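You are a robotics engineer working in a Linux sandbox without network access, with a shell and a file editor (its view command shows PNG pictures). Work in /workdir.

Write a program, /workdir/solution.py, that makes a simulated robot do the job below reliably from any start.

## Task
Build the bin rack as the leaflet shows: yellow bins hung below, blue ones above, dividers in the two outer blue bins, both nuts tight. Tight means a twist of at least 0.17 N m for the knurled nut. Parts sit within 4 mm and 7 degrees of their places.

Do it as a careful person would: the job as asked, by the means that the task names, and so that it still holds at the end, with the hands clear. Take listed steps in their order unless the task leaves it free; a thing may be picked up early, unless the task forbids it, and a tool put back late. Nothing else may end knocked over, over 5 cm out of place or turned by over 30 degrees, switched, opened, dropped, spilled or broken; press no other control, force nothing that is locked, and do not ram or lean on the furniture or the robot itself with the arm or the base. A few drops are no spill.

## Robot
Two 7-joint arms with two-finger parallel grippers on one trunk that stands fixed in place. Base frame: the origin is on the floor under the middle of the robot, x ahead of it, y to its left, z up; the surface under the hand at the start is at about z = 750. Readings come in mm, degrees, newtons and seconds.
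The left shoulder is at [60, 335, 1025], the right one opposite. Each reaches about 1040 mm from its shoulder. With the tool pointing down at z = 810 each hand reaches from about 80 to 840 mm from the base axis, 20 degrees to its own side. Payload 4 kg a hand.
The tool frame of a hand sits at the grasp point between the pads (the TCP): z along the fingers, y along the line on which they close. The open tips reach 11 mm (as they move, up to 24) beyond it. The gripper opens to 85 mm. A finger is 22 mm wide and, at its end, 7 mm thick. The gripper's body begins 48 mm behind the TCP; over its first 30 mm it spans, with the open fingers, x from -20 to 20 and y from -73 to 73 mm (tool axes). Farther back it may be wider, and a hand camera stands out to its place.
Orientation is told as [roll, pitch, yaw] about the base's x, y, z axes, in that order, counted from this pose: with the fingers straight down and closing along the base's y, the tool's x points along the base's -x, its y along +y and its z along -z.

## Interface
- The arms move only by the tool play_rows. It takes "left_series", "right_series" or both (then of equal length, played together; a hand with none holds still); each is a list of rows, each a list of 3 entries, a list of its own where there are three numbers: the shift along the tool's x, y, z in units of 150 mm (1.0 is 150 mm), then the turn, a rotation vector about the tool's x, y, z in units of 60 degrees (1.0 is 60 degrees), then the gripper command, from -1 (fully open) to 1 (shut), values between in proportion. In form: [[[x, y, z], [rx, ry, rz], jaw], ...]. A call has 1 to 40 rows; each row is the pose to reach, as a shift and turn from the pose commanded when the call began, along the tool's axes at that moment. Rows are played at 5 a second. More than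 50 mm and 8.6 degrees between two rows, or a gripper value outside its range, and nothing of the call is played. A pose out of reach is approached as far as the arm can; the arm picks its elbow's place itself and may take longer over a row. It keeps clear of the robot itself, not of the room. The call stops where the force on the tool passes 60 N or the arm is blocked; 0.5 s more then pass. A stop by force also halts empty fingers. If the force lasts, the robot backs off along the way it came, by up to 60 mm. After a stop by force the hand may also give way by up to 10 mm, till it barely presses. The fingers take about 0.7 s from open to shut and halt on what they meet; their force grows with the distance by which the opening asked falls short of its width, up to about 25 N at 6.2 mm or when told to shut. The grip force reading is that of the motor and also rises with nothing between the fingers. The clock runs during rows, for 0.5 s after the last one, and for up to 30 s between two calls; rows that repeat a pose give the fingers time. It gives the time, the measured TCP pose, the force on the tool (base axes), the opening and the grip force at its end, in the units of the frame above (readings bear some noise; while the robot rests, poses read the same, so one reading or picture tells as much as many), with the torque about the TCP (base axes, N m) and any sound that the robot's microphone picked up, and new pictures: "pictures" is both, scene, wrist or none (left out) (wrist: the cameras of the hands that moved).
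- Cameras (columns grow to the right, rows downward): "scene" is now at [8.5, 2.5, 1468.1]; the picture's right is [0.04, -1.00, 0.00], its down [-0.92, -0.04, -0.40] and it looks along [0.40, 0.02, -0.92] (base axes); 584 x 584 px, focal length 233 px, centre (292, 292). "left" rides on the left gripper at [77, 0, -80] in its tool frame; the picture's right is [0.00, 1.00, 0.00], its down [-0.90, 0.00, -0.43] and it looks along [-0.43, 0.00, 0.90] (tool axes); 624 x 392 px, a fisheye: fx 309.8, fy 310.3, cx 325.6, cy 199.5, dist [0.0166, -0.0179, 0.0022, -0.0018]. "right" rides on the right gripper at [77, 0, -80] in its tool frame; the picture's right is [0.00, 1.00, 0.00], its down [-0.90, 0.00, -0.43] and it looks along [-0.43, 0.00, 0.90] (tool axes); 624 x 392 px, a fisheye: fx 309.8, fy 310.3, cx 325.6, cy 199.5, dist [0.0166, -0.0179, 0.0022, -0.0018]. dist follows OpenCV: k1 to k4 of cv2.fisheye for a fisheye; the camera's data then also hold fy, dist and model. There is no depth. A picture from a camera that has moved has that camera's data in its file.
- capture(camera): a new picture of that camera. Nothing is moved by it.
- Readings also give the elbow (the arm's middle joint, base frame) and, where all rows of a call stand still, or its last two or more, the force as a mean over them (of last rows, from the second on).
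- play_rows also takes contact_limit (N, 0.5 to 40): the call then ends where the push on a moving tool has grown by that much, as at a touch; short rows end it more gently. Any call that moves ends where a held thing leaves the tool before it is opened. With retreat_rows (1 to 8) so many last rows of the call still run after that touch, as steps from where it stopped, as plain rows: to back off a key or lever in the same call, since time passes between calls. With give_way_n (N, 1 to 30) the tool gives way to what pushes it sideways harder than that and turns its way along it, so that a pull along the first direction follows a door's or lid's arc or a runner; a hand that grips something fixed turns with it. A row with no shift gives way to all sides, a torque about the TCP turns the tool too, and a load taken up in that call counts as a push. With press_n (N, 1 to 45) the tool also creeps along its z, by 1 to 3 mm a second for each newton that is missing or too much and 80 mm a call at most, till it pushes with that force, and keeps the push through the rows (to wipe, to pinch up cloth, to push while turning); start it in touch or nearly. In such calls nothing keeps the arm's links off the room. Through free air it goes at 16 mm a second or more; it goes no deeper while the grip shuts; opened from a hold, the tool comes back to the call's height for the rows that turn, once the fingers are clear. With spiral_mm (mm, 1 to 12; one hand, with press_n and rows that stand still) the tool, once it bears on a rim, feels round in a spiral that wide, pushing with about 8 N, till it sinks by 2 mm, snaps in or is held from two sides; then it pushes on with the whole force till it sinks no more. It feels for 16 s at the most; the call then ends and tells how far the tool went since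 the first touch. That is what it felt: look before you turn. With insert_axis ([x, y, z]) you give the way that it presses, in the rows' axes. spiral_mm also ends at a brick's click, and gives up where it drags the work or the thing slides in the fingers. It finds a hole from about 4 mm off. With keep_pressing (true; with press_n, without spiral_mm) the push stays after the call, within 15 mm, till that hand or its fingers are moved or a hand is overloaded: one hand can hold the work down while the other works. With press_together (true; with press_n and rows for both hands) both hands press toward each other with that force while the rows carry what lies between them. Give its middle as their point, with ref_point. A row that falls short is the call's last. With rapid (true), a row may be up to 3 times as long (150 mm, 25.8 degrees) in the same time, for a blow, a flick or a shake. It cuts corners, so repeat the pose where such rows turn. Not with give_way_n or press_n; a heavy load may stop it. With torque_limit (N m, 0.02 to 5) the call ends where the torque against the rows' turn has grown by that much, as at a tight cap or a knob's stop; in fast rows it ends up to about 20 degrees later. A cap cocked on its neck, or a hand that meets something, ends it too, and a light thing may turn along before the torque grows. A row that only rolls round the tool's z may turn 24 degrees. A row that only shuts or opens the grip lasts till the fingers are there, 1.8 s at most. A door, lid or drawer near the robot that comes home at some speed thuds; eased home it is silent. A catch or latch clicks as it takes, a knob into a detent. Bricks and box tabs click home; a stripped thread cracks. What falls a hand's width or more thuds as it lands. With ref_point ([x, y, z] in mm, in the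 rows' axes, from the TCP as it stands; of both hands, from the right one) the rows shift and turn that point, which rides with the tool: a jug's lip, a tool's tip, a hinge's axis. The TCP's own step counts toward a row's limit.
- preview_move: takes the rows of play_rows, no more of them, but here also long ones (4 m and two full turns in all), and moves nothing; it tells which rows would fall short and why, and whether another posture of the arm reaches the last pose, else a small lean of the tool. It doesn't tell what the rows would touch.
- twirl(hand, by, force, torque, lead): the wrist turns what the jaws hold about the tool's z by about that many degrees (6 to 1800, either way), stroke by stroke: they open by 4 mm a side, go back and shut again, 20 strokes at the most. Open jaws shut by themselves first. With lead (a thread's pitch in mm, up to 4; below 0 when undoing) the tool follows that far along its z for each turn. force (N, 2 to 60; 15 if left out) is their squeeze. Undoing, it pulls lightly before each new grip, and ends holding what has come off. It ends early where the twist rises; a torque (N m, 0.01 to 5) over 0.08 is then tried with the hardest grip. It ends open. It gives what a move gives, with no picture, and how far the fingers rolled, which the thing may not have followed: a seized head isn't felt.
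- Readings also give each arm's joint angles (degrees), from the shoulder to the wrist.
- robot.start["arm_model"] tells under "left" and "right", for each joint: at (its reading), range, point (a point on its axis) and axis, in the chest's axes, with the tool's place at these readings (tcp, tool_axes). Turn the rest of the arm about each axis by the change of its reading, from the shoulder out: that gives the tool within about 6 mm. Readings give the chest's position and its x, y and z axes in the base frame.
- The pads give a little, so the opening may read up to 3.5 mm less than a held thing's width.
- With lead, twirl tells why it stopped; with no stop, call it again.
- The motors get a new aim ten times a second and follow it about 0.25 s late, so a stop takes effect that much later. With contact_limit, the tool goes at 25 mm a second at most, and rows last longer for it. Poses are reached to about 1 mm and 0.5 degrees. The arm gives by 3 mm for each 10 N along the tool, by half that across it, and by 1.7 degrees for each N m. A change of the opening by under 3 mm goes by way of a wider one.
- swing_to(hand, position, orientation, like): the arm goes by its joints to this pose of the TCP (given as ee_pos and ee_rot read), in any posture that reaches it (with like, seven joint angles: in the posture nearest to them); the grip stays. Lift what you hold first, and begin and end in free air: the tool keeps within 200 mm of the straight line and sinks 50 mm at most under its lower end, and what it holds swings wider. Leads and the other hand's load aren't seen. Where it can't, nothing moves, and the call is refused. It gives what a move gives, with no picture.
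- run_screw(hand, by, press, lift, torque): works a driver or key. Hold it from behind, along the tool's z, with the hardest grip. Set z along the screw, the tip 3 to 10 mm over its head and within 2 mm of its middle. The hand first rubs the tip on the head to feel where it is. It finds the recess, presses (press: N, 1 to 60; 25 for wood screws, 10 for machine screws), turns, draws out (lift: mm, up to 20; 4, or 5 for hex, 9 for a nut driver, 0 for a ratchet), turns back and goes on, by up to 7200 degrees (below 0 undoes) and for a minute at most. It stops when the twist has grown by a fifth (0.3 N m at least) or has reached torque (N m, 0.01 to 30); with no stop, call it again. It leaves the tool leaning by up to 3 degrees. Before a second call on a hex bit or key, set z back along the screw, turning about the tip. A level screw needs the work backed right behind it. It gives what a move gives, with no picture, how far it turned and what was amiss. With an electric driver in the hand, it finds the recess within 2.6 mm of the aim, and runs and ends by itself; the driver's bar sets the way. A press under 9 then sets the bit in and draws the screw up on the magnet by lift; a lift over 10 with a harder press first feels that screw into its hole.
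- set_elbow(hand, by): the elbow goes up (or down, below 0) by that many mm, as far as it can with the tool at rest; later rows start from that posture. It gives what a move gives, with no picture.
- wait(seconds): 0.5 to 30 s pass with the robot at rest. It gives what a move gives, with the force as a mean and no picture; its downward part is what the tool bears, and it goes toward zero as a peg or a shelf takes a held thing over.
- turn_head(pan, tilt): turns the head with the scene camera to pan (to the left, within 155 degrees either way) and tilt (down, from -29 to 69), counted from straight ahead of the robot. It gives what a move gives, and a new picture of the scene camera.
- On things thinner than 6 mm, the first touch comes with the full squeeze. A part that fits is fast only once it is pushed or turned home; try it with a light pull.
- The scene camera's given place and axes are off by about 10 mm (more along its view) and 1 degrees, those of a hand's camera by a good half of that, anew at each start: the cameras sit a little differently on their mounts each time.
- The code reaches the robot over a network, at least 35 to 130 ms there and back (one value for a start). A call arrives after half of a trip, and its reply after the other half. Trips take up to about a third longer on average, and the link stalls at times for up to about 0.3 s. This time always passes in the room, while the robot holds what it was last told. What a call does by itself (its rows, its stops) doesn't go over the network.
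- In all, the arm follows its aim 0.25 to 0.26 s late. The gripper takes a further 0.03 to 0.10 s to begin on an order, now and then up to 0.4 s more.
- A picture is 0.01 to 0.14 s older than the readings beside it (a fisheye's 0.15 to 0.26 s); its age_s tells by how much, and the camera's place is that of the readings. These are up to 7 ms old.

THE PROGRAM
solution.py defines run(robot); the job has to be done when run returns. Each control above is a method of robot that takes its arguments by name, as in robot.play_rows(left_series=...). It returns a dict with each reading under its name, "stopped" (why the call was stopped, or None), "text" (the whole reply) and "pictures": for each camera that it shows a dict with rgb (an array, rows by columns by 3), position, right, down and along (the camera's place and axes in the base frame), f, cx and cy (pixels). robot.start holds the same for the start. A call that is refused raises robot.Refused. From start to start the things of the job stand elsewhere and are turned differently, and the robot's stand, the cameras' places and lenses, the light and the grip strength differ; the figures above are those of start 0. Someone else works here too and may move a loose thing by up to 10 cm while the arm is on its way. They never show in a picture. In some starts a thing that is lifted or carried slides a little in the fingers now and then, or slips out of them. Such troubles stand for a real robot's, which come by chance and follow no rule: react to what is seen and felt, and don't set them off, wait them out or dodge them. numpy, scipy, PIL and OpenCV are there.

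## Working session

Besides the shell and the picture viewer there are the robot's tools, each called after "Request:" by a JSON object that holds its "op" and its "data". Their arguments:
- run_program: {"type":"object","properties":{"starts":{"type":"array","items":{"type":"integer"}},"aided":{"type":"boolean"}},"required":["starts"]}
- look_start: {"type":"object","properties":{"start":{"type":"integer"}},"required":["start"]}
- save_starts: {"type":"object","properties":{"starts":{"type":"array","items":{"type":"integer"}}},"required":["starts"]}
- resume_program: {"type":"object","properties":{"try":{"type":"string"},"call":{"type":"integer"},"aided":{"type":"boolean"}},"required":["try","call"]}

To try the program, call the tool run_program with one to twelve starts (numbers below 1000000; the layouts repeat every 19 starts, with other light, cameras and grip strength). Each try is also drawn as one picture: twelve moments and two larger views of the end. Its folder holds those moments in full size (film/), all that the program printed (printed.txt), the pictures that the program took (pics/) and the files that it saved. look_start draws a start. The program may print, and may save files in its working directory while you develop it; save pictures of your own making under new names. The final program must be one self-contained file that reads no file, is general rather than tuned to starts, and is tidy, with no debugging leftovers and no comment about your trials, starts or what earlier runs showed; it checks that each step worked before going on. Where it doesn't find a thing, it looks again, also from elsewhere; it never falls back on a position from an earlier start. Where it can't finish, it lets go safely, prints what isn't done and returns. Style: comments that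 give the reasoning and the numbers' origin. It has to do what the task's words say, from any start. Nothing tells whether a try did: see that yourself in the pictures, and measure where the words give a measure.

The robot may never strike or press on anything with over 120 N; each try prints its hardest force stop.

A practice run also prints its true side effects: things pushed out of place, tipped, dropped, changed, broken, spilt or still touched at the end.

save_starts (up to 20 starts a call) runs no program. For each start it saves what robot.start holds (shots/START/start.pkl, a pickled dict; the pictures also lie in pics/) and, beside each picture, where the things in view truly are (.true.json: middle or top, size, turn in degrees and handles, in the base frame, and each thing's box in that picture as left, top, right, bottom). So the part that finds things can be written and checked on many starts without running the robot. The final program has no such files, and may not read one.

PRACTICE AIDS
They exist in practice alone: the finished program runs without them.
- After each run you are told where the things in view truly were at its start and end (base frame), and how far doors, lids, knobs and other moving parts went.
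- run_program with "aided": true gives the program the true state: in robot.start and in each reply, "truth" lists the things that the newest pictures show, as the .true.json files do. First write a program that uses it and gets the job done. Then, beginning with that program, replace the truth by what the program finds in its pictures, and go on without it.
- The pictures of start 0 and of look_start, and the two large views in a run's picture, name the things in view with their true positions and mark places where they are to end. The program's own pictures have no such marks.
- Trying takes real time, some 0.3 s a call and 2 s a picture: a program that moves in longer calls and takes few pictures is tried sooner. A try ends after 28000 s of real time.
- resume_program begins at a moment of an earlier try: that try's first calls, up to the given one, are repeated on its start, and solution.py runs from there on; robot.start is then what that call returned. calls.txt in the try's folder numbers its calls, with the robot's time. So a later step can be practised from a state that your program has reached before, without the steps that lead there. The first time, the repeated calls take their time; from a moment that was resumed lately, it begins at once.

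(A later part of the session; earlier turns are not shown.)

```bash
cd /workdir; cat src/p90_job.py src/p8b_seat.py src/p96_nut.py
```

```text
# ----------------------------------------------------------------------------
# The leaflet
# ----------------------------------------------------------------------------
RAIL_TOP, STACK_TOP = 35.8, 145.5
THREAD = 9.0  # a nut slides over the stud's plain tip and comes to rest this far above its seat
FLAT = ("rail", "sign", "divider")
HOVER = 26.0  # a part waits this far over its entry, in case it has slid down in the fingers


class Place:
    """Where a part belongs: its pose on the part in another place, or with no carrier on the table.

    entry: how far above its seat the part first meets its carrier.
    """

    def __init__(self, kind, colour, carrier, offset, entry):
        self.kind, self.colour, self.carrier, self.entry = kind, colour or COLOURS[kind], carrier, entry
        self.offset, self.part, self.tight = offset, None, False
        self.rise = entry + HOVER
        self.lead = np.array([0, -8.0 if kind == "bin" else 0.0, self.rise])  # a bin's wall has to pass the rail's top

    @property
    def pose(self):
        return (self.carrier.part or self.carrier).pose @ self.offset if self.carrier else self.offset

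    def suits(self, part):
        return (part.kind, part.colour) == (self.kind, self.colour) and not part.placed

    def miss(self, part):
        """How far a part is off this place: (mm at its middle, degrees)."""
        shift = part.middle - apply(self.pose, part.shape.middle)
        shift[2] = max(shift[2], 0.4 * shift[2])  # nothing sinks into its seat: that is mostly the picture's error
        return np.linalg.norm(shift), min(gap(self.pose, part.pose @ S)[1] for S in SYMMETRIES[self.kind])

    def book(self, part):
        part.placed, self.part = True, part
        if part.kind != "bin":  # the others are guided more closely than they can be measured
            part.pose = self.pose

    def __str__(self):
        return f"{self.colour} bin" if self.kind == "bin" else self.kind


def slot(bin_place):
    return Place("divider", None, bin_place, pose([0, SLOT_Y, BIN_WALL]), 37)


def leaflet(foot):
    """The leaflet's steps in their order, each a list of places."""
    base = Place("foot", None, None, foot.pose, 0)
    base.book(foot)

    def on_posts(kind, xs, z):
        return [Place(kind, None, base, pose([x, 0, z]), POST_TOP - z) for x in xs]

    def on_rail(colour, rail):
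        return [Place("bin", colour, rail, pose([x, -HOOK_Y, RAIL_TOP - HOOK_Z]), 11) for x in NOTCHES]

    # Collar, rail, sleeve, rail and sign are stacked: 20 + 36 + 36 + 36 + 17.5 mm.
    lower, upper, posts = on_posts("rail", [0], 20), on_posts("rail", [0], 92), (-POST_X, POST_X)
    blue = on_rail("blue", upper[0])
    return [lower, on_rail("yellow", lower[0]), on_posts("sleeve", posts, 56), upper, blue,
            [slot(blue[0]), slot(blue[-1])], on_posts("sign", [0], 128), on_posts("nut", posts, STACK_TOP + THREAD)]


# ----------------------------------------------------------------------------
# Moving about
# ----------------------------------------------------------------------------
def parking(hand):
    """High over the hand's own side of the table; with a load, well away from the table's edge."""
    x, y = (520, 380) if hand.load else (400, 520)
    return pose([x, SIDE[hand.name] * y, 1080], tool_axes(SIDE[hand.name] * 40))


class Mover:
    """Leads the hands through free air."""

    def __init__(self, robot):
        self.rig, self.world = Rig(robot), World()
        self.steps = []

    def note(self, *words):
        pass

    def path_to(self, hand, goal):
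        """Rows to goal that are clear of the room and that the arm can follow, or None."""
        for legs in self.world.routes(hand, goal):
            path = [T for leg in legs if max(gap(leg[0], leg[-1])) > 0.01 for T in paced(leg, 30 if hand.load else 42)]
            if hand.can_follow(path or [goal]):
                return path or [goal]
        return None

    def follow(self, hand, path, picture=False):
        stop = "no free way" if path is None else hand.play(path, rest=2, picture=picture)
        if stop:
            raise Setback(stop)

    def travel(self, hand, goal, picture=False):
        path = self.path_to(hand, goal)
        if not path:
            self.note("DETOUR", hand.name)
            if not self.rig.other(hand).load:
                self.park(self.rig.other(hand))
            self.park(hand)
            path = self.path_to(hand, goal)
        self.follow(hand, path, picture)

    def park(self, hand):
        """Out of the way, to where the arm can also be set straight."""
        goal = parking(hand)
        path = self.path_to(hand, goal) if max(gap(hand.aim, goal)) > 30 else []
        if path is None:  # rows cannot get there from this posture, but from high up the joints can
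            high = shifted(hand.aim, max(0.0, 1060 - hand.aim[2, 3]) * UP)
            hand.play(hand.way(high, 25))
            if hand.tool[2, 3] < 990:
                raise Setback("no free way")
        elif path:
            self.follow(hand, path)
        if path is None or hand.astray:
            self.rig.call("swing_to", hand=hand.name, position=goal[:3, 3].tolist(),
                          orientation=[0, 0, SIDE[hand.name] * 40],
                          like=joint_angles(hand.name, goal[None])[0][0].tolist())
            hand.lose_aim()

    def lift(self, hand, picture=False):
        """Till the load is clear, of the posts too if it sits on them."""
        part, way = hand.load, self.world.way_out(hand)
        distance = next((d for d in range(55, 190, 15)
                         if self.world.room(part.shape, shifted(part.pose, d * way), [part]) > 8), 55)
        return hand.play(hand.way(shifted(hand.aim, distance * way), 10), rest=2, picture=picture)

    def draw_back(self, hand):
        """Along the fingers to where the camera shows what they have left."""
        goal = backed(hand.aim, STANDOFF)
        stop = hand.play(hand.way(goal, 15), rest=2, picture=True)
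        if stop and "left the tool" in stop:  # a part that leans on a pad still counts as held
            stop = hand.play(hand.way(goal, 15), rest=2, picture=True)
        return stop


# ----------------------------------------------------------------------------
# Feeling a held part down into its seat
# ----------------------------------------------------------------------------
def search_path(round_):
    """Sideways offsets about a mm apart: a spiral, or for a slot first to and fro across it."""
    turns = np.linspace(0, 3.5, 300)
    path = 1.3 * turns[:, None] * np.c_[np.cos(2 * np.pi * turns), np.sin(2 * np.pi * turns)]
    if not round_:
        across = np.interp(np.linspace(0, 4, 200), range(5), [0, 2, -3, 4, 0])
        path = np.vstack([np.c_[0 * across, across], path[70:] * [0.8, 1]])
    run = np.r_[0, np.cumsum(np.linalg.norm(np.diff(path, axis=0), axis=1))]
    return path[np.searchsorted(run, np.arange(1.0, run[-1], 1.0))]


class Seating:
    """The clearances are finer than the arm's steps, so the part goes down in short legs.

    After each the steady load is read (a call's own contact stop also trips on harmless clicks).
    Heights count from the seat; the shift is x, y and yaw in the seat's frame.
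    """

    def __init__(self, hand, seat, observe, note):
        self.hand, self.seat, self.observe, self.note = hand, seat, observe, note
        self.kind = hand.load.kind
        self.shift, self.idle = np.zeros(3), np.zeros(6)

    @property
    def height(self):
        return (self.hand.aim @ self.hand.grip)[2, 3] - self.seat[2, 3]

    def move(self, height, step, **options):
        x, y, yaw = self.shift
        goal = self.seat @ pose([x, y, height], turn(z=yaw)) @ inverse(self.hand.grip)
        stop = self.hand.play(line(self.hand.aim, goal, step), rest=3, **options)
        if stop and "as was asked" not in stop:
            raise Setback(stop)
        self.note("leg", height, self.shift, stop, np.round(self.load()[:3], 1), self.load()[3:], np.round(self.bearing(), 1))

    def weigh(self):
        """Notes the load in free air, which all later readings are counted from."""
        readings = []
        for _ in range(3):  # one reading of the torque scatters by 0.025 N m
            self.hand.rig.call("wait", seconds=0.5)
            readings.append(self.hand.wrench)
        self.idle = np.mean(readings, axis=0)

    def load(self):
        """Force (N) and torque (N m) on the part, about its origin, in the seat's axes."""
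        force, moment = (self.hand.wrench - self.idle).reshape(2, 3)
        moment = moment + np.cross(self.hand.tool[:3, 3] - self.hand.load.pose[:3, 3], force) / 1000
        return np.r_[force @ self.seat[:3, :3], moment @ self.seat[:3, :3]]

    def bearing(self):
        """How hard each end is held up, as a share of the least push that counts.

        A long part turns between the pads at 0.17 N m, so one end never bears much over 1 N.
        """
        load = self.load()
        if self.kind in LONG:
            return (load[2] / 2 + np.array([1, -1]) * load[4] * 500 / POST_X) / 0.7
        return np.full(2, load[2] / 2.2)

    def give_way(self):
        """Follows a sideways push; hand and grip together yield about 0.3 mm a newton."""
        load = self.load()
        step = np.r_[0.3 * load[:2] * (np.abs(load[:2]) > 1.2), 0.0]
        if self.kind in LONG and abs(load[5]) > 0.06:
            step[2] = 2.5 * load[5]
        self.shift += np.clip(step, [-1, -1, -0.4], [1, 1, 0.4])
        return step.any()

    def search(self, end):
        """Slides the end that is held up about, still pressing, till it sinks."""
        centre, height = self.shift.copy(), self.height
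        for x, y in search_path(self.kind in ROUND):
            if self.kind in LONG:  # turn about the other end, which may be on its post already
                self.shift = centre + [x, y / 2, (2 * end - 1) * np.degrees(y / 2 / POST_X)]
            else:
                self.shift = centre + [x, y, 0]
            self.move(height, 0.6)
            if self.bearing()[end] < 0.7:
                return
            if np.linalg.norm(self.load()[:2]) > 7:  # held from the side: in, but wedged
                self.give_way()
                return
        raise Setback(f"the {self.hand.load} does not go in")

    def feel(self, bottom):
        """Down to a height, past whatever the part catches on."""
        for _ in range(60):
            if self.bearing().max() > 1:
                if self.give_way():
                    self.move(self.height, 0.6)
                if self.bearing().max() > 1:
                    self.search(int(np.argmax(self.bearing())))
                    self.observe()
            if self.height < bottom + 0.5:
                return
            self.give_way()
            self.move(max(self.height - 1.5, bottom), 0.8)
        raise Setback(f"the {self.hand.load} keeps catching")

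    def slide(self, bottom):
        """Down along the posts or slots, where only friction and wedging can hold it up."""
        for _ in range(30):
            if self.height < bottom + 0.5:
                return
            if self.load()[2] > 5 or (self.kind in LONG and abs(self.load()[4]) > 0.1):
                self.give_way()
                self.move(self.height + 2, 1)
                self.observe()
            self.give_way()
            self.move(max(self.height - 15, bottom), 4, contact_limit=10)
        raise Setback(f"the {self.hand.load} is wedged")

    def land(self):
        """The last few mm, till the seat bears the part; farther, should a slide in the fingers have been misread."""
        hand = self.hand
        as_taken, as_seen = (apply(hand.aim @ T, hand.load.shape.middle)[2] for T in (inverse(hand.grasp.pose), hand.grip))
        while self.load()[2] < 2.5:
            if self.height < -7 - max(0.0, as_taken - as_seen):
                raise Setback(f"nothing bears the {hand.load}")
            self.give_way()
            self.move(self.height - 1.2, 0.8)


# ----------------------------------------------------------------------------
# Tightening the nuts
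# ----------------------------------------------------------------------------
PITCH = 1.25  # the studs are M8
TIGHT = 0.26  # N m: the task's 0.17 and three times the scatter of a torque reading
NUT_OPENING = 38  # twirl opens the fingers about this far between strokes
SMALL_TWIRL = 30  # degrees, one flat of the knurl; a leaning hand that rolls no more keeps its pads on the nut


def nut_hold(spot, yaw, lean_):
    """The tool's pose on a nut at spot, leaning about the line on which the fingers close."""
    depth = 9 - lean_ / 6  # past the knurled rim, less far where a lean brings a corner near the sign
    return pose(spot + 15 * UP, tool_axes(yaw, -lean_)) @ pose((depth - tip_depth(24)) * Z, turn(z=180))


class Tightener(Worker):
    """Runs a nut down its stud.  The last twist is always twirl's, whose grip is harder than that of rows.

    Upright, the wrist can roll all round.  A far stud is reached only with a lean, and there
    the whole hand has to swing about the stud instead, or the pads would tip the rack.
    """

    def least_lean(self, hand, nut, yaw, swing):
        """The lean at which a hand can swing so far to either side of yaw, or None."""
        gripper = gripper_shape(NUT_OPENING)
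        for lean_ in range(0, 31, 2):
            tools = np.array([nut_hold(nut.pose[:3, 3], yaw + a, lean_) for a in np.linspace(-swing, swing, 13)])
            if (min(reach_margin(hand.name, shifted(tools, h * UP)).min() for h in (-THREAD, 35)) > 9
                    and min(self.world.room(gripper, shifted(T, NUT_HEIGHT * UP), [nut]) for T in tools) > 3):
                return lean_
        return None

    def nut_stance(self, nut):
        """The hand that is most upright at a nut, its yaw, its lean for twirl, and its swing with the lean for that."""
        stances = []
        for hand in self.rig.hands:
            way = nut.pose[:3, 3] - shoulder(hand.name)
            yaw = np.degrees(np.arctan2(way[1], way[0]))
            for swing in (55, 40, 25):
                leans = [self.least_lean(hand, nut, yaw, angle) for angle in (SMALL_TWIRL / 2, swing)]
                if None not in leans:
                    stances.append((leans[0] + np.linalg.norm(way) / 1000, hand, yaw, leans[0], swing, leans[1]))
                    break
        if not stances:
            raise Setback("no hand can turn the nut")
        return min(stances, key=lambda stance: stance[0])[1:]

    def measure_nut(self, place, view):
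        """The fingers may drag the light rack a little, and the nut's place goes down the stud with it."""
        nut = place.part
        nut.pose = place.pose
        self.check_rack([view], (2, 2, 0, 0, 0, 0.4))
        before = nut.pose
        score = fit(nut, [view], self.world.parts, (2, 2, 0.7, 0, 0, 0))
        self.note("NUT", nut, before, [view], score)
        if score < LEAST_SCORE["nut"]:
            raise Setback("the nut does not show on its stud", nut)
        place.offset[2, 3] += nut.pose[2, 3] - place.pose[2, 3]

    def onto_nut(self, hand, hold):
        if hand.play(hand.way(shifted(hold, 3 * UP)) + [hold], rest=1):
            raise Setback("the fingers met something at the nut")

    def swing_nut(self, hand, nut, yaw, lean_, swing):
        """One stroke by rows, following the thread; gives the degrees turned and whether the nut has seated."""
        path = [nut_hold(nut.pose[:3, 3] - PITCH * angle / 360 * UP, yaw + swing - angle, lean_)
                for angle in np.linspace(0, 2 * swing, 13)]
        self.onto_nut(hand, path[0])
        hand.set_opening(0, rest=1)
        stop = hand.play(paced(path, 40), rest=1, torque_limit=0.12)  # a free nut takes a third of that
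        self.note("swing", stop, hand)
        return gap(path[0], hand.tool)[1], bool(stop)

    def twirl_nut(self, hand, nut, yaw, lean_):
        """Gives the degrees turned and whether the full twist was met.

        Leaning pads touch the nut only at a corner, so they need the hardest grip and tip a little as they roll.
        """
        self.onto_nut(hand, nut_hold(nut.pose[:3, 3], yaw + SMALL_TWIRL / 2, lean_))
        by, force = (SMALL_TWIRL, 60) if lean_ else (900, 15)
        reply = self.rig.call("twirl", hand=hand.name, by=by, force=force, torque=TIGHT + 0.004 * lean_, lead=PITCH)
        hand.lose_aim()
        return reply["fingers rolled"], bool(reply["stopped"]) and "torque asked for" in reply["text"]

    def tighten(self, place):
        nut = place.part
        nut.pose = place.pose
        hand, yaw, lean_, swing, swing_lean = self.nut_stance(nut)
        self.note("STANCE", hand.name, yaw, lean_, swing, swing_lean)

        def over(height):
            return nut_hold(nut.pose[:3, 3] + height * UP, yaw, lean_)

        self.park(self.rig.other(hand))
        hand.order = NUT_OPENING
        self.travel(hand, over(35), picture=True)
        self.measure_nut(place, hand.view())
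        resists, firm = False, 0  # firm: how often a freshly set hand has met the full twist
        for stroke in range(60 if lean_ else 12):  # the thread is some six turns long
            # Swinging pads may slip on a seated nut unfelt, so near the seat twirl takes every third stroke.
            if lean_ and not resists and (place.offset[2, 3] > STACK_TOP + 1.5 or stroke % 3):
                turned, resists = self.swing_nut(hand, nut, yaw, swing_lean, swing)
            else:
                turned, resists = self.twirl_nut(hand, nut, yaw, lean_)
                firm = (firm if turned < 45 else 0) + resists
            hand.set_opening(NUT_OPENING)
            self.follow(hand, hand.way(over(3)), picture=True)
            place.offset[2, 3] -= PITCH * turned / 360
            self.measure_nut(place, hand.view())
            if firm == 2:
                break
        self.follow(hand, hand.way(over(38), 15))
        left = place.offset[2, 3] - STACK_TOP
        self.note("NUT END", firm, left)
        if firm < 2 or left > 0.6 * THREAD:
            raise Setback(f"the nut is not tight, {left:.0f} mm over its seat", nut)
        place.tight = True
        place.book(nut)
```

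```bash
cd /workdir; cat src/p6_fit.py | sed -n 1,140p; grep -n "COLOURS" src/p3b_parts.py; cat dev/sub.py dev/mk.sh; cat dev/t_sign.py; cat dev/t_rec.py
```

```text
# ----------------------------------------------------------------------------
# Fitting models to the edges in pictures
# ----------------------------------------------------------------------------
FULL_CONTRAST = 0.15  # an edge this strong counts fully


class Grid:
    """A level patch of the room as a picture: columns along x, rows along y."""

    def __init__(self, centre, half_size, pitch):
        self.pitch = pitch
        self.origin = np.asarray(centre, float) - half_size
        self.size = tuple(8 * int(np.ceil(2 * half / pitch / 8)) for half in half_size)

    def place(self, column, row):
        return self.origin + self.pitch * np.array([column, row], float)

    def cells(self, points):
        """The rows and columns of points, kept within the patch."""
        cells = np.clip(np.round((points[..., :2] - self.origin) / self.pitch), 0, np.array(self.size) - 1).astype(int)
        return cells[..., 1], cells[..., 0]

    def points(self, z, every=1):
        x, y = (self.pitch * (np.arange(0, n, every) + (every - 1) / 2) + o for n, o in zip(self.size, self.origin))
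        return np.stack(np.broadcast_arrays(x[None], y[:, None], float(z)), -1)

    def pixels(self, view, z):
        """Where the patch, at height z, lies in a view, and where the view shows it."""
        pixels = cv2.resize(view.project(self.points(z, 4)).astype(np.float32), self.size)
        return pixels, view.sample(pixels, clear_pixels(view)) > 0.99


def clear_pixels(view):
    """The part of a picture that shows the room rather than the fingers or the lens's rim."""
    if view.clear is None:
        height, width = view.rgb.shape[:2]
        view.clear = view.shows(np.dstack(np.meshgrid(np.arange(width), np.arange(height)))).astype(np.float32)
        for solid in gripper_shape(round(view.opening), False).solids:
            corners = solid.corners.copy()
            corners[:, 2] = np.maximum(corners[:, 2], -62)  # farther back they are out of the picture
            outline = cv2.convexHull(view.project(apply(view.tool, corners)).astype(np.int32))
            cv2.fillConvexPoly(view.clear, outline, 0)
            cv2.polylines(view.clear, [outline], True, 0, 9)
    return view.clear


def in_sight(view, points, blockers):
    """Which points the view shows, past the fingers and the other parts."""
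    seen = view.shows(view.project(points))
    fingers = gripper_shape(round(view.opening), False)
    for shape, T, grow in [(fingers, view.tool, 0.8)] + [(p.shape, p.pose, 0.3) for p in blockers + view.bodies]:
        if not seen.any():
            break
        back = inverse(T)
        starts, eye = apply(back, points[seen]), apply(back, view.eye)
        way = eye - starts
        share = np.clip(((shape.middle - starts) * way).sum(1) / (way * way).sum(1), 0, 1)
        near = np.linalg.norm(starts + share[:, None] * way - shape.middle, axis=1) < shape.radius + 1
        if near.any():
            starts = starts[near] + 1.5 * unit(way[near])
            seen[np.flatnonzero(seen)[near]] = ~shape.crosses(starts, eye + 0 * starts, grow)
    return seen


class Sight:
    """The edge samples of one shape that one view shows, and how well the picture bears them out."""

    def __init__(self, view, shape, index, outline):
        self.view = view
        self.points, self.tangents = shape.points[index], shape.tangents[index]
        # Inner edges are often faint or doubled, so the outline counts more.
        self.weights = np.where(outline, 1.0, 0.4) * np.minimum(1, shape.lengths[index] / 2.5)

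    @classmethod
    def of_part(cls, view, part, blockers):
        index, outline = part.shape.visible(apply(inverse(part.pose), view.eye))
        seen = in_sight(view, apply(part.pose, part.shape.points[index]), [b for b in blockers if b is not part])
        return cls(view, part.shape, index[seen], outline[seen])

    @classmethod
    def of_pads(cls, view):
        """The ends of the finger pads, where they stand out against the room."""
        pads = pad_shape(round(view.opening, 1))
        index, outline = pads.visible(apply(inverse(view.tool), view.eye))
        points = pads.points[index]
        free = (outline & (points[:, 2] > tip_depth(view.opening) - 24)
                & (np.abs(points[:, 1]) < view.opening / 2 + 6))
        return cls(view, pads, index[free], outline[free])

    def equations(self, T, blur):
        """Points, their pull (pixels per mm of shift), the misfits and their weights.

        blur, in pixels, is how far off an edge may be and still be taken for the model's.
        """
        view, points = self.view, apply(T, self.points)
        pixels, across, offsets, contrast = view.edges_near(points, self.tangents @ T[:3, :3].T,
                                                            np.ceil(max(3, 2.2 * blur)))
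        belief = np.minimum(contrast / FULL_CONTRAST, 1) * np.exp(-offsets ** 2 / (2 * blur ** 2))
        total = belief.sum(1)
        self.support = belief.max(1)
        pull = np.stack([((view.project(points + 0.01 * e) - pixels) * across).sum(1) / 0.01 for e in np.eye(3)], 1)
        return points, pull, (belief * offsets).sum(1) / (total + 1e-9), self.weights * total / (total + 0.1)


def twist_columns(points, pull, centre):
    return np.c_[pull, np.radians(np.cross(points - centre, pull))]


def fit(part, views, blockers, spread, blurs=(3, 2, 1.4, 1, 0.7, 0.7), frame=None, riders=()):
    """Moves the part onto the edges in the views and gives the share of its edges that they bear out.

    spread: how far its pose may be off (mm and degrees), along and about the axes of frame,
    or else the base's axes through its middle.  The riders move with it and their edges count too.
    """
    frame = pose(part.middle) if frame is None else frame
    group = {member: member.pose for member in (part, *riders)}
    basis = np.kron(np.eye(2), frame[:3, :3]) * np.asarray(spread, float)
    moved, sights, part.seen = np.zeros(6), [], 0.0
    for step, blur in enumerate(blurs):
        if step % 3 == 0:
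            sights = [(member, Sight.of_part(view, member, blockers)) for member in group for view in views]
            sights = [(member, sight) for member, sight in sights if len(sight.points) > 4]
            if not sights:
                return 0.0
        H, g = np.zeros((6, 6)), np.zeros(6)
        for member, sight in sights:
            points, pull, misfit, weight = sight.equations(member.pose, blur)
            J = twist_columns(points, pull, frame[:3, 3] + basis[:3] @ moved) @ basis
            H += J.T @ (J * weight[:, None])
            g += J.T @ (weight * misfit)
        # Neighbouring samples share their errors, hence a noise of 1.5 pixels; the soft
        # matching holds a step back, hence the 1.3.
        moved += 1.3 * np.linalg.solve(H / 1.5 ** 2 + np.eye(6), g / 1.5 ** 2 - moved)
        for member, first in group.items():
            member.pose = nudged(first, basis @ moved, frame[:3, 3])
    part.seen = sum(sight.weights.sum() for _, sight in sights)
    return sum(sight.weights @ sight.support for _, sight in sights) / part.seen

71:COLOURS = {"foot": "grey", "rail": "grey", "sign": "dark", "sleeve": "black", "nut": "red",
110:        self.kind, self.pose, self.colour = kind, T, colour or COLOURS.get(kind)
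def sub(f,*pairs):
    f='/workdir/src/'+f if '/' not in f else f
    s=open(f).read()
    for a,b in zip(pairs[::2],pairs[1::2]):
        assert s.count(a)==1,(f,s.count(a),a)
        s=s.replace(a,b)
    open(f,'w').write(s)
def between(f,a,b,new):
    f='/workdir/src/'+f if '/' not in f else f
    s=open(f).read(); i=s.index(a); j=s.index(b,i) if b else len(s)
    open(f,'w').write(s[:i]+new+s[j:])
#!/bin/bash
# usage: mk.sh main.py [state.bin] -> src/p*.py + dev base + main (+ embedded state) into solution.py
cd /workdir; cat $(LC_ALL=C ls src/p[0-9]*.py) dev/d_base.py $1 > solution.py
if [ -n "$2" ]; then echo "STATE = '$(base64 -w0 $2)'" >> solution.py; else echo "STATE = None" >> solution.py; fi
python -m py_compile solution.py && wc -l solution.py
__name__='x'
exec(open('/workdir/dev/t_tum.py').read())
ims=[]
for i,yaw,tilt in ((43,12,102),(68,9,96)):
    c,job,views=case(i); known=job.world.parts; tc=np.array(c['truth']['centre'],float)
    H=Hunt(views,c['at'][:2],(230,230),c['at'],None); best=None
    for s in (1,-1):
        R=turn(z=yaw)@turn(x=s*tilt); T=pose(tc-R@SHAPES['sign'].middle,R)
        p=Part('sign',T); vs=H.nearest_views(p)
        sc=fit(p,vs,known,(3,3,3,3,3,3),(4,3,2,1.5,1,0.8)); col=colour_agreement(p,vs,known)
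        print(i,s,round(sc,2),round(col,2),p.seen,p.middle,lean(p.pose))
        if not best or sc>best[0]: best=(sc,p,vs)
    sc,p,vs=best
    pickle.dump(p.pose,open(f'tmp/sign{i}.pkl','wb'))
    ims+=[overlay(v,[p],z=1,blockers=known,pads=False) for v in vs[:2]]
    side=1 if p.pose[2,1]>0 else -1
    x,z=np.meshgrid(np.arange(-105,105,0.17),np.arange(55,10,-0.17))
    P=apply(p.pose,np.stack([-side*x,0*x+side*1.7,z],-1))
    for v in vs[:2]:
        im=cv2.remap(v.rgb[...,::-1].copy(),v.project(P).astype('f4'),None,cv2.INTER_CUBIC); ims+=[im[:,:618],im[:,618:]]
tile(ims,2)
__name__='x'
exec(open('/workdir/dev/t_tum.py').read())
cv2.setNumThreads(1)
for i in map(int,sys.argv[1:]):
    c,job,views=case(i); t=time.time(); fake_reading(job)
    for h in job.rig.hands: h.load=None
    ok=job.update(Hunt(views,c['at'][:2],(230,230),c['at'],first(c['run'])),c['at'],170)
    tc=np.array(c['truth']['centre'] if c['truth'] else (776,-35,762)); t1=time.time()
    out=f"{i} {c['kind']} tilt {c['truth'] and c['truth']['tilt']} all={ok} "+str([(int(np.linalg.norm(p.middle-tc)),int(lean(p.pose))) for p in job.world.parts if p.stray])
    pickle.dump([(p.kind,p.pose,p.colour,p.placed,p.stray) for p in job.world.parts],open(f'tmp/rec{i}.pkl','wb'))
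    try:
        e=job.choose(); out+=' '+describe(job,e); h=e.take.hand
        h.aim=e.take.at@e.take.grasp.pose; h.load=e.part; h.grasp=e.take.grasp; h.order=0; h.grip=inverse(h.aim)@e.part.pose; fake_reading(job)
        out+=f' way {job.world.way_out(h)}'
    except Setback as s: out+=' SETBACK '+str(s)
    print(out,'%d+%ds'%(t1-t,time.time()-t1),flush=True)
```

```bash
cd /workdir; export OMP_NUM_THREADS=1; python dev/t_sign.py 2>&1 | head; cat dev/t_tum.py | head -40; grep -n "colour_share\|\.colour(" src/*.py
```

```text
43 1 0.33 0.47 1415.2144763947979 [ 492.62 -233.23  755.07] 116.99253849559891
43 -1 0.63 0.6 1495.6815066684585 [ 491.1  -234.14  756.32] 102.05998851882798
68 1 0.22 0.44 2262.3414924210547 [ 312.81 -169.63  748.45] 101.90971717032379
68 -1 0.73 0.46 2218.4697306184535 [ 310.65 -169.73  752.77] 94.8821487328103
exec(open('/workdir/dev/lib.py').read())
cases=pickle.load(open('tmp/drops.pkl','rb'))
def first(run):
    d=sorted(glob.glob(f'/workdir/runs/{run}*'))[-1]
    job,_=state(run,sorted(int(f[-8:-4]) for f in glob.glob(d+'/state*.bin'))[1])
    fs=sorted(glob.glob(d+'/pics/*t.json'),key=lambda f:(int(f.split('/')[-1].split('_')[0]),f))
    fs=[f for f in fs if not f.split('/')[-1].startswith('000')][:20]; out=[]
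    for k,f in enumerate(fs):
        h=job.rig.left if f.endswith('left.json') else job.rig.right
        v=pic(f[:-5],SURVEY[k//2][5],h.mount); v.hand=h; out.append(v)
    return out,job.world.parts
def case(i):
    c=cases[i]
    job,_=state(c['run'],c['a']); part=job.setback.part; job.forget(part)
    views=pics_between(c['run'],c['a'],c['b'])
    return c,job,views
if __name__=='__main__':
  for i in map(int,sys.argv[1:]):
    c,job,views=case(i); known=job.world.parts; kind=c['kind']; t=time.time()
    old,oldparts=first(c['run']); O=Search(old,*TABLE); se=Search(views,c['at'][:2],(230,230)); job.find_rack(se)
    tc=np.array(c['truth']['centre'] if c['truth'] else (776,-35,762))
    S=Space(views,c['at'],c['colour'],known); t1=time.time()
    G=S.guesses(kind,30); t2=time.time(); out=[]
    for k,T in enumerate(G):
        p=Part(kind,T,c['colour']); vs=se.nearest_views(p)
        s=fit(p,vs,known,(4,4,4,12,12,12),(5,4,3,2.5,2,1.5,1.2,1,0.8)); col=colour_agreement(p,vs,known); seen=p.seen
        q=Part(kind,p.pose,c['colour']); ov=O.nearest_views(q)
        st=fit(q,ov,oldparts,(1,1,1,1,1,1),(2,1.2,0.8))*colour_agreement(q,ov,oldparts)
        out.append((s*col,st,k,np.linalg.norm(p.middle-tc),lean(p.pose),seen,any(overlap(p,o) for o in known)))
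    out.sort(reverse=True)
    print(i,kind,len(views),'tilt',c['truth'] and c['truth']['tilt'],'t',round(t1-t),round(t2-t1),round(time.time()-t2))
    true=[o for o in out if o[3]<12]; false=[o for o in out if o[3]>=12]
    for name,l in (('  T',true),('  F',false)): print(name,' | '.join('%.2f old %.2f #%d d%.0f l%.0f s%.0f%s'%(*o[:6],' X' if o[6] else '') for o in l[:4]),flush=True)
src/p7a_find.py:23:def colour_share(view, colour):
src/p7a_find.py:51:            shares.append(view.sample(view.project(points[seen])[None], colour_share(view, part.colour))[0])
src/p7a_find.py:117:            self.maps[key] = self._coarse(self._blend(key[1], lambda v, p: v.sample(p, colour_share(v, colour))), 1.0)
src/p7a_find.py:167:            tint = self._correlate(self.colour(colour, TABLE_Z + 4 + np.median(core[:, 2])), (core @ Z.T)[:, :2],
src/p7a_find.py:245:                solid = cv2.dilate(solid, np.ones((7, 1))) & ndimage.binary_fill_holes(self.colour(colour, z) > 0.6)
src/p7b_tumble.py:36:            tint, weights = tint + view.sample(pixels, colour_share(view, colour)) * weight, weights + weight
```

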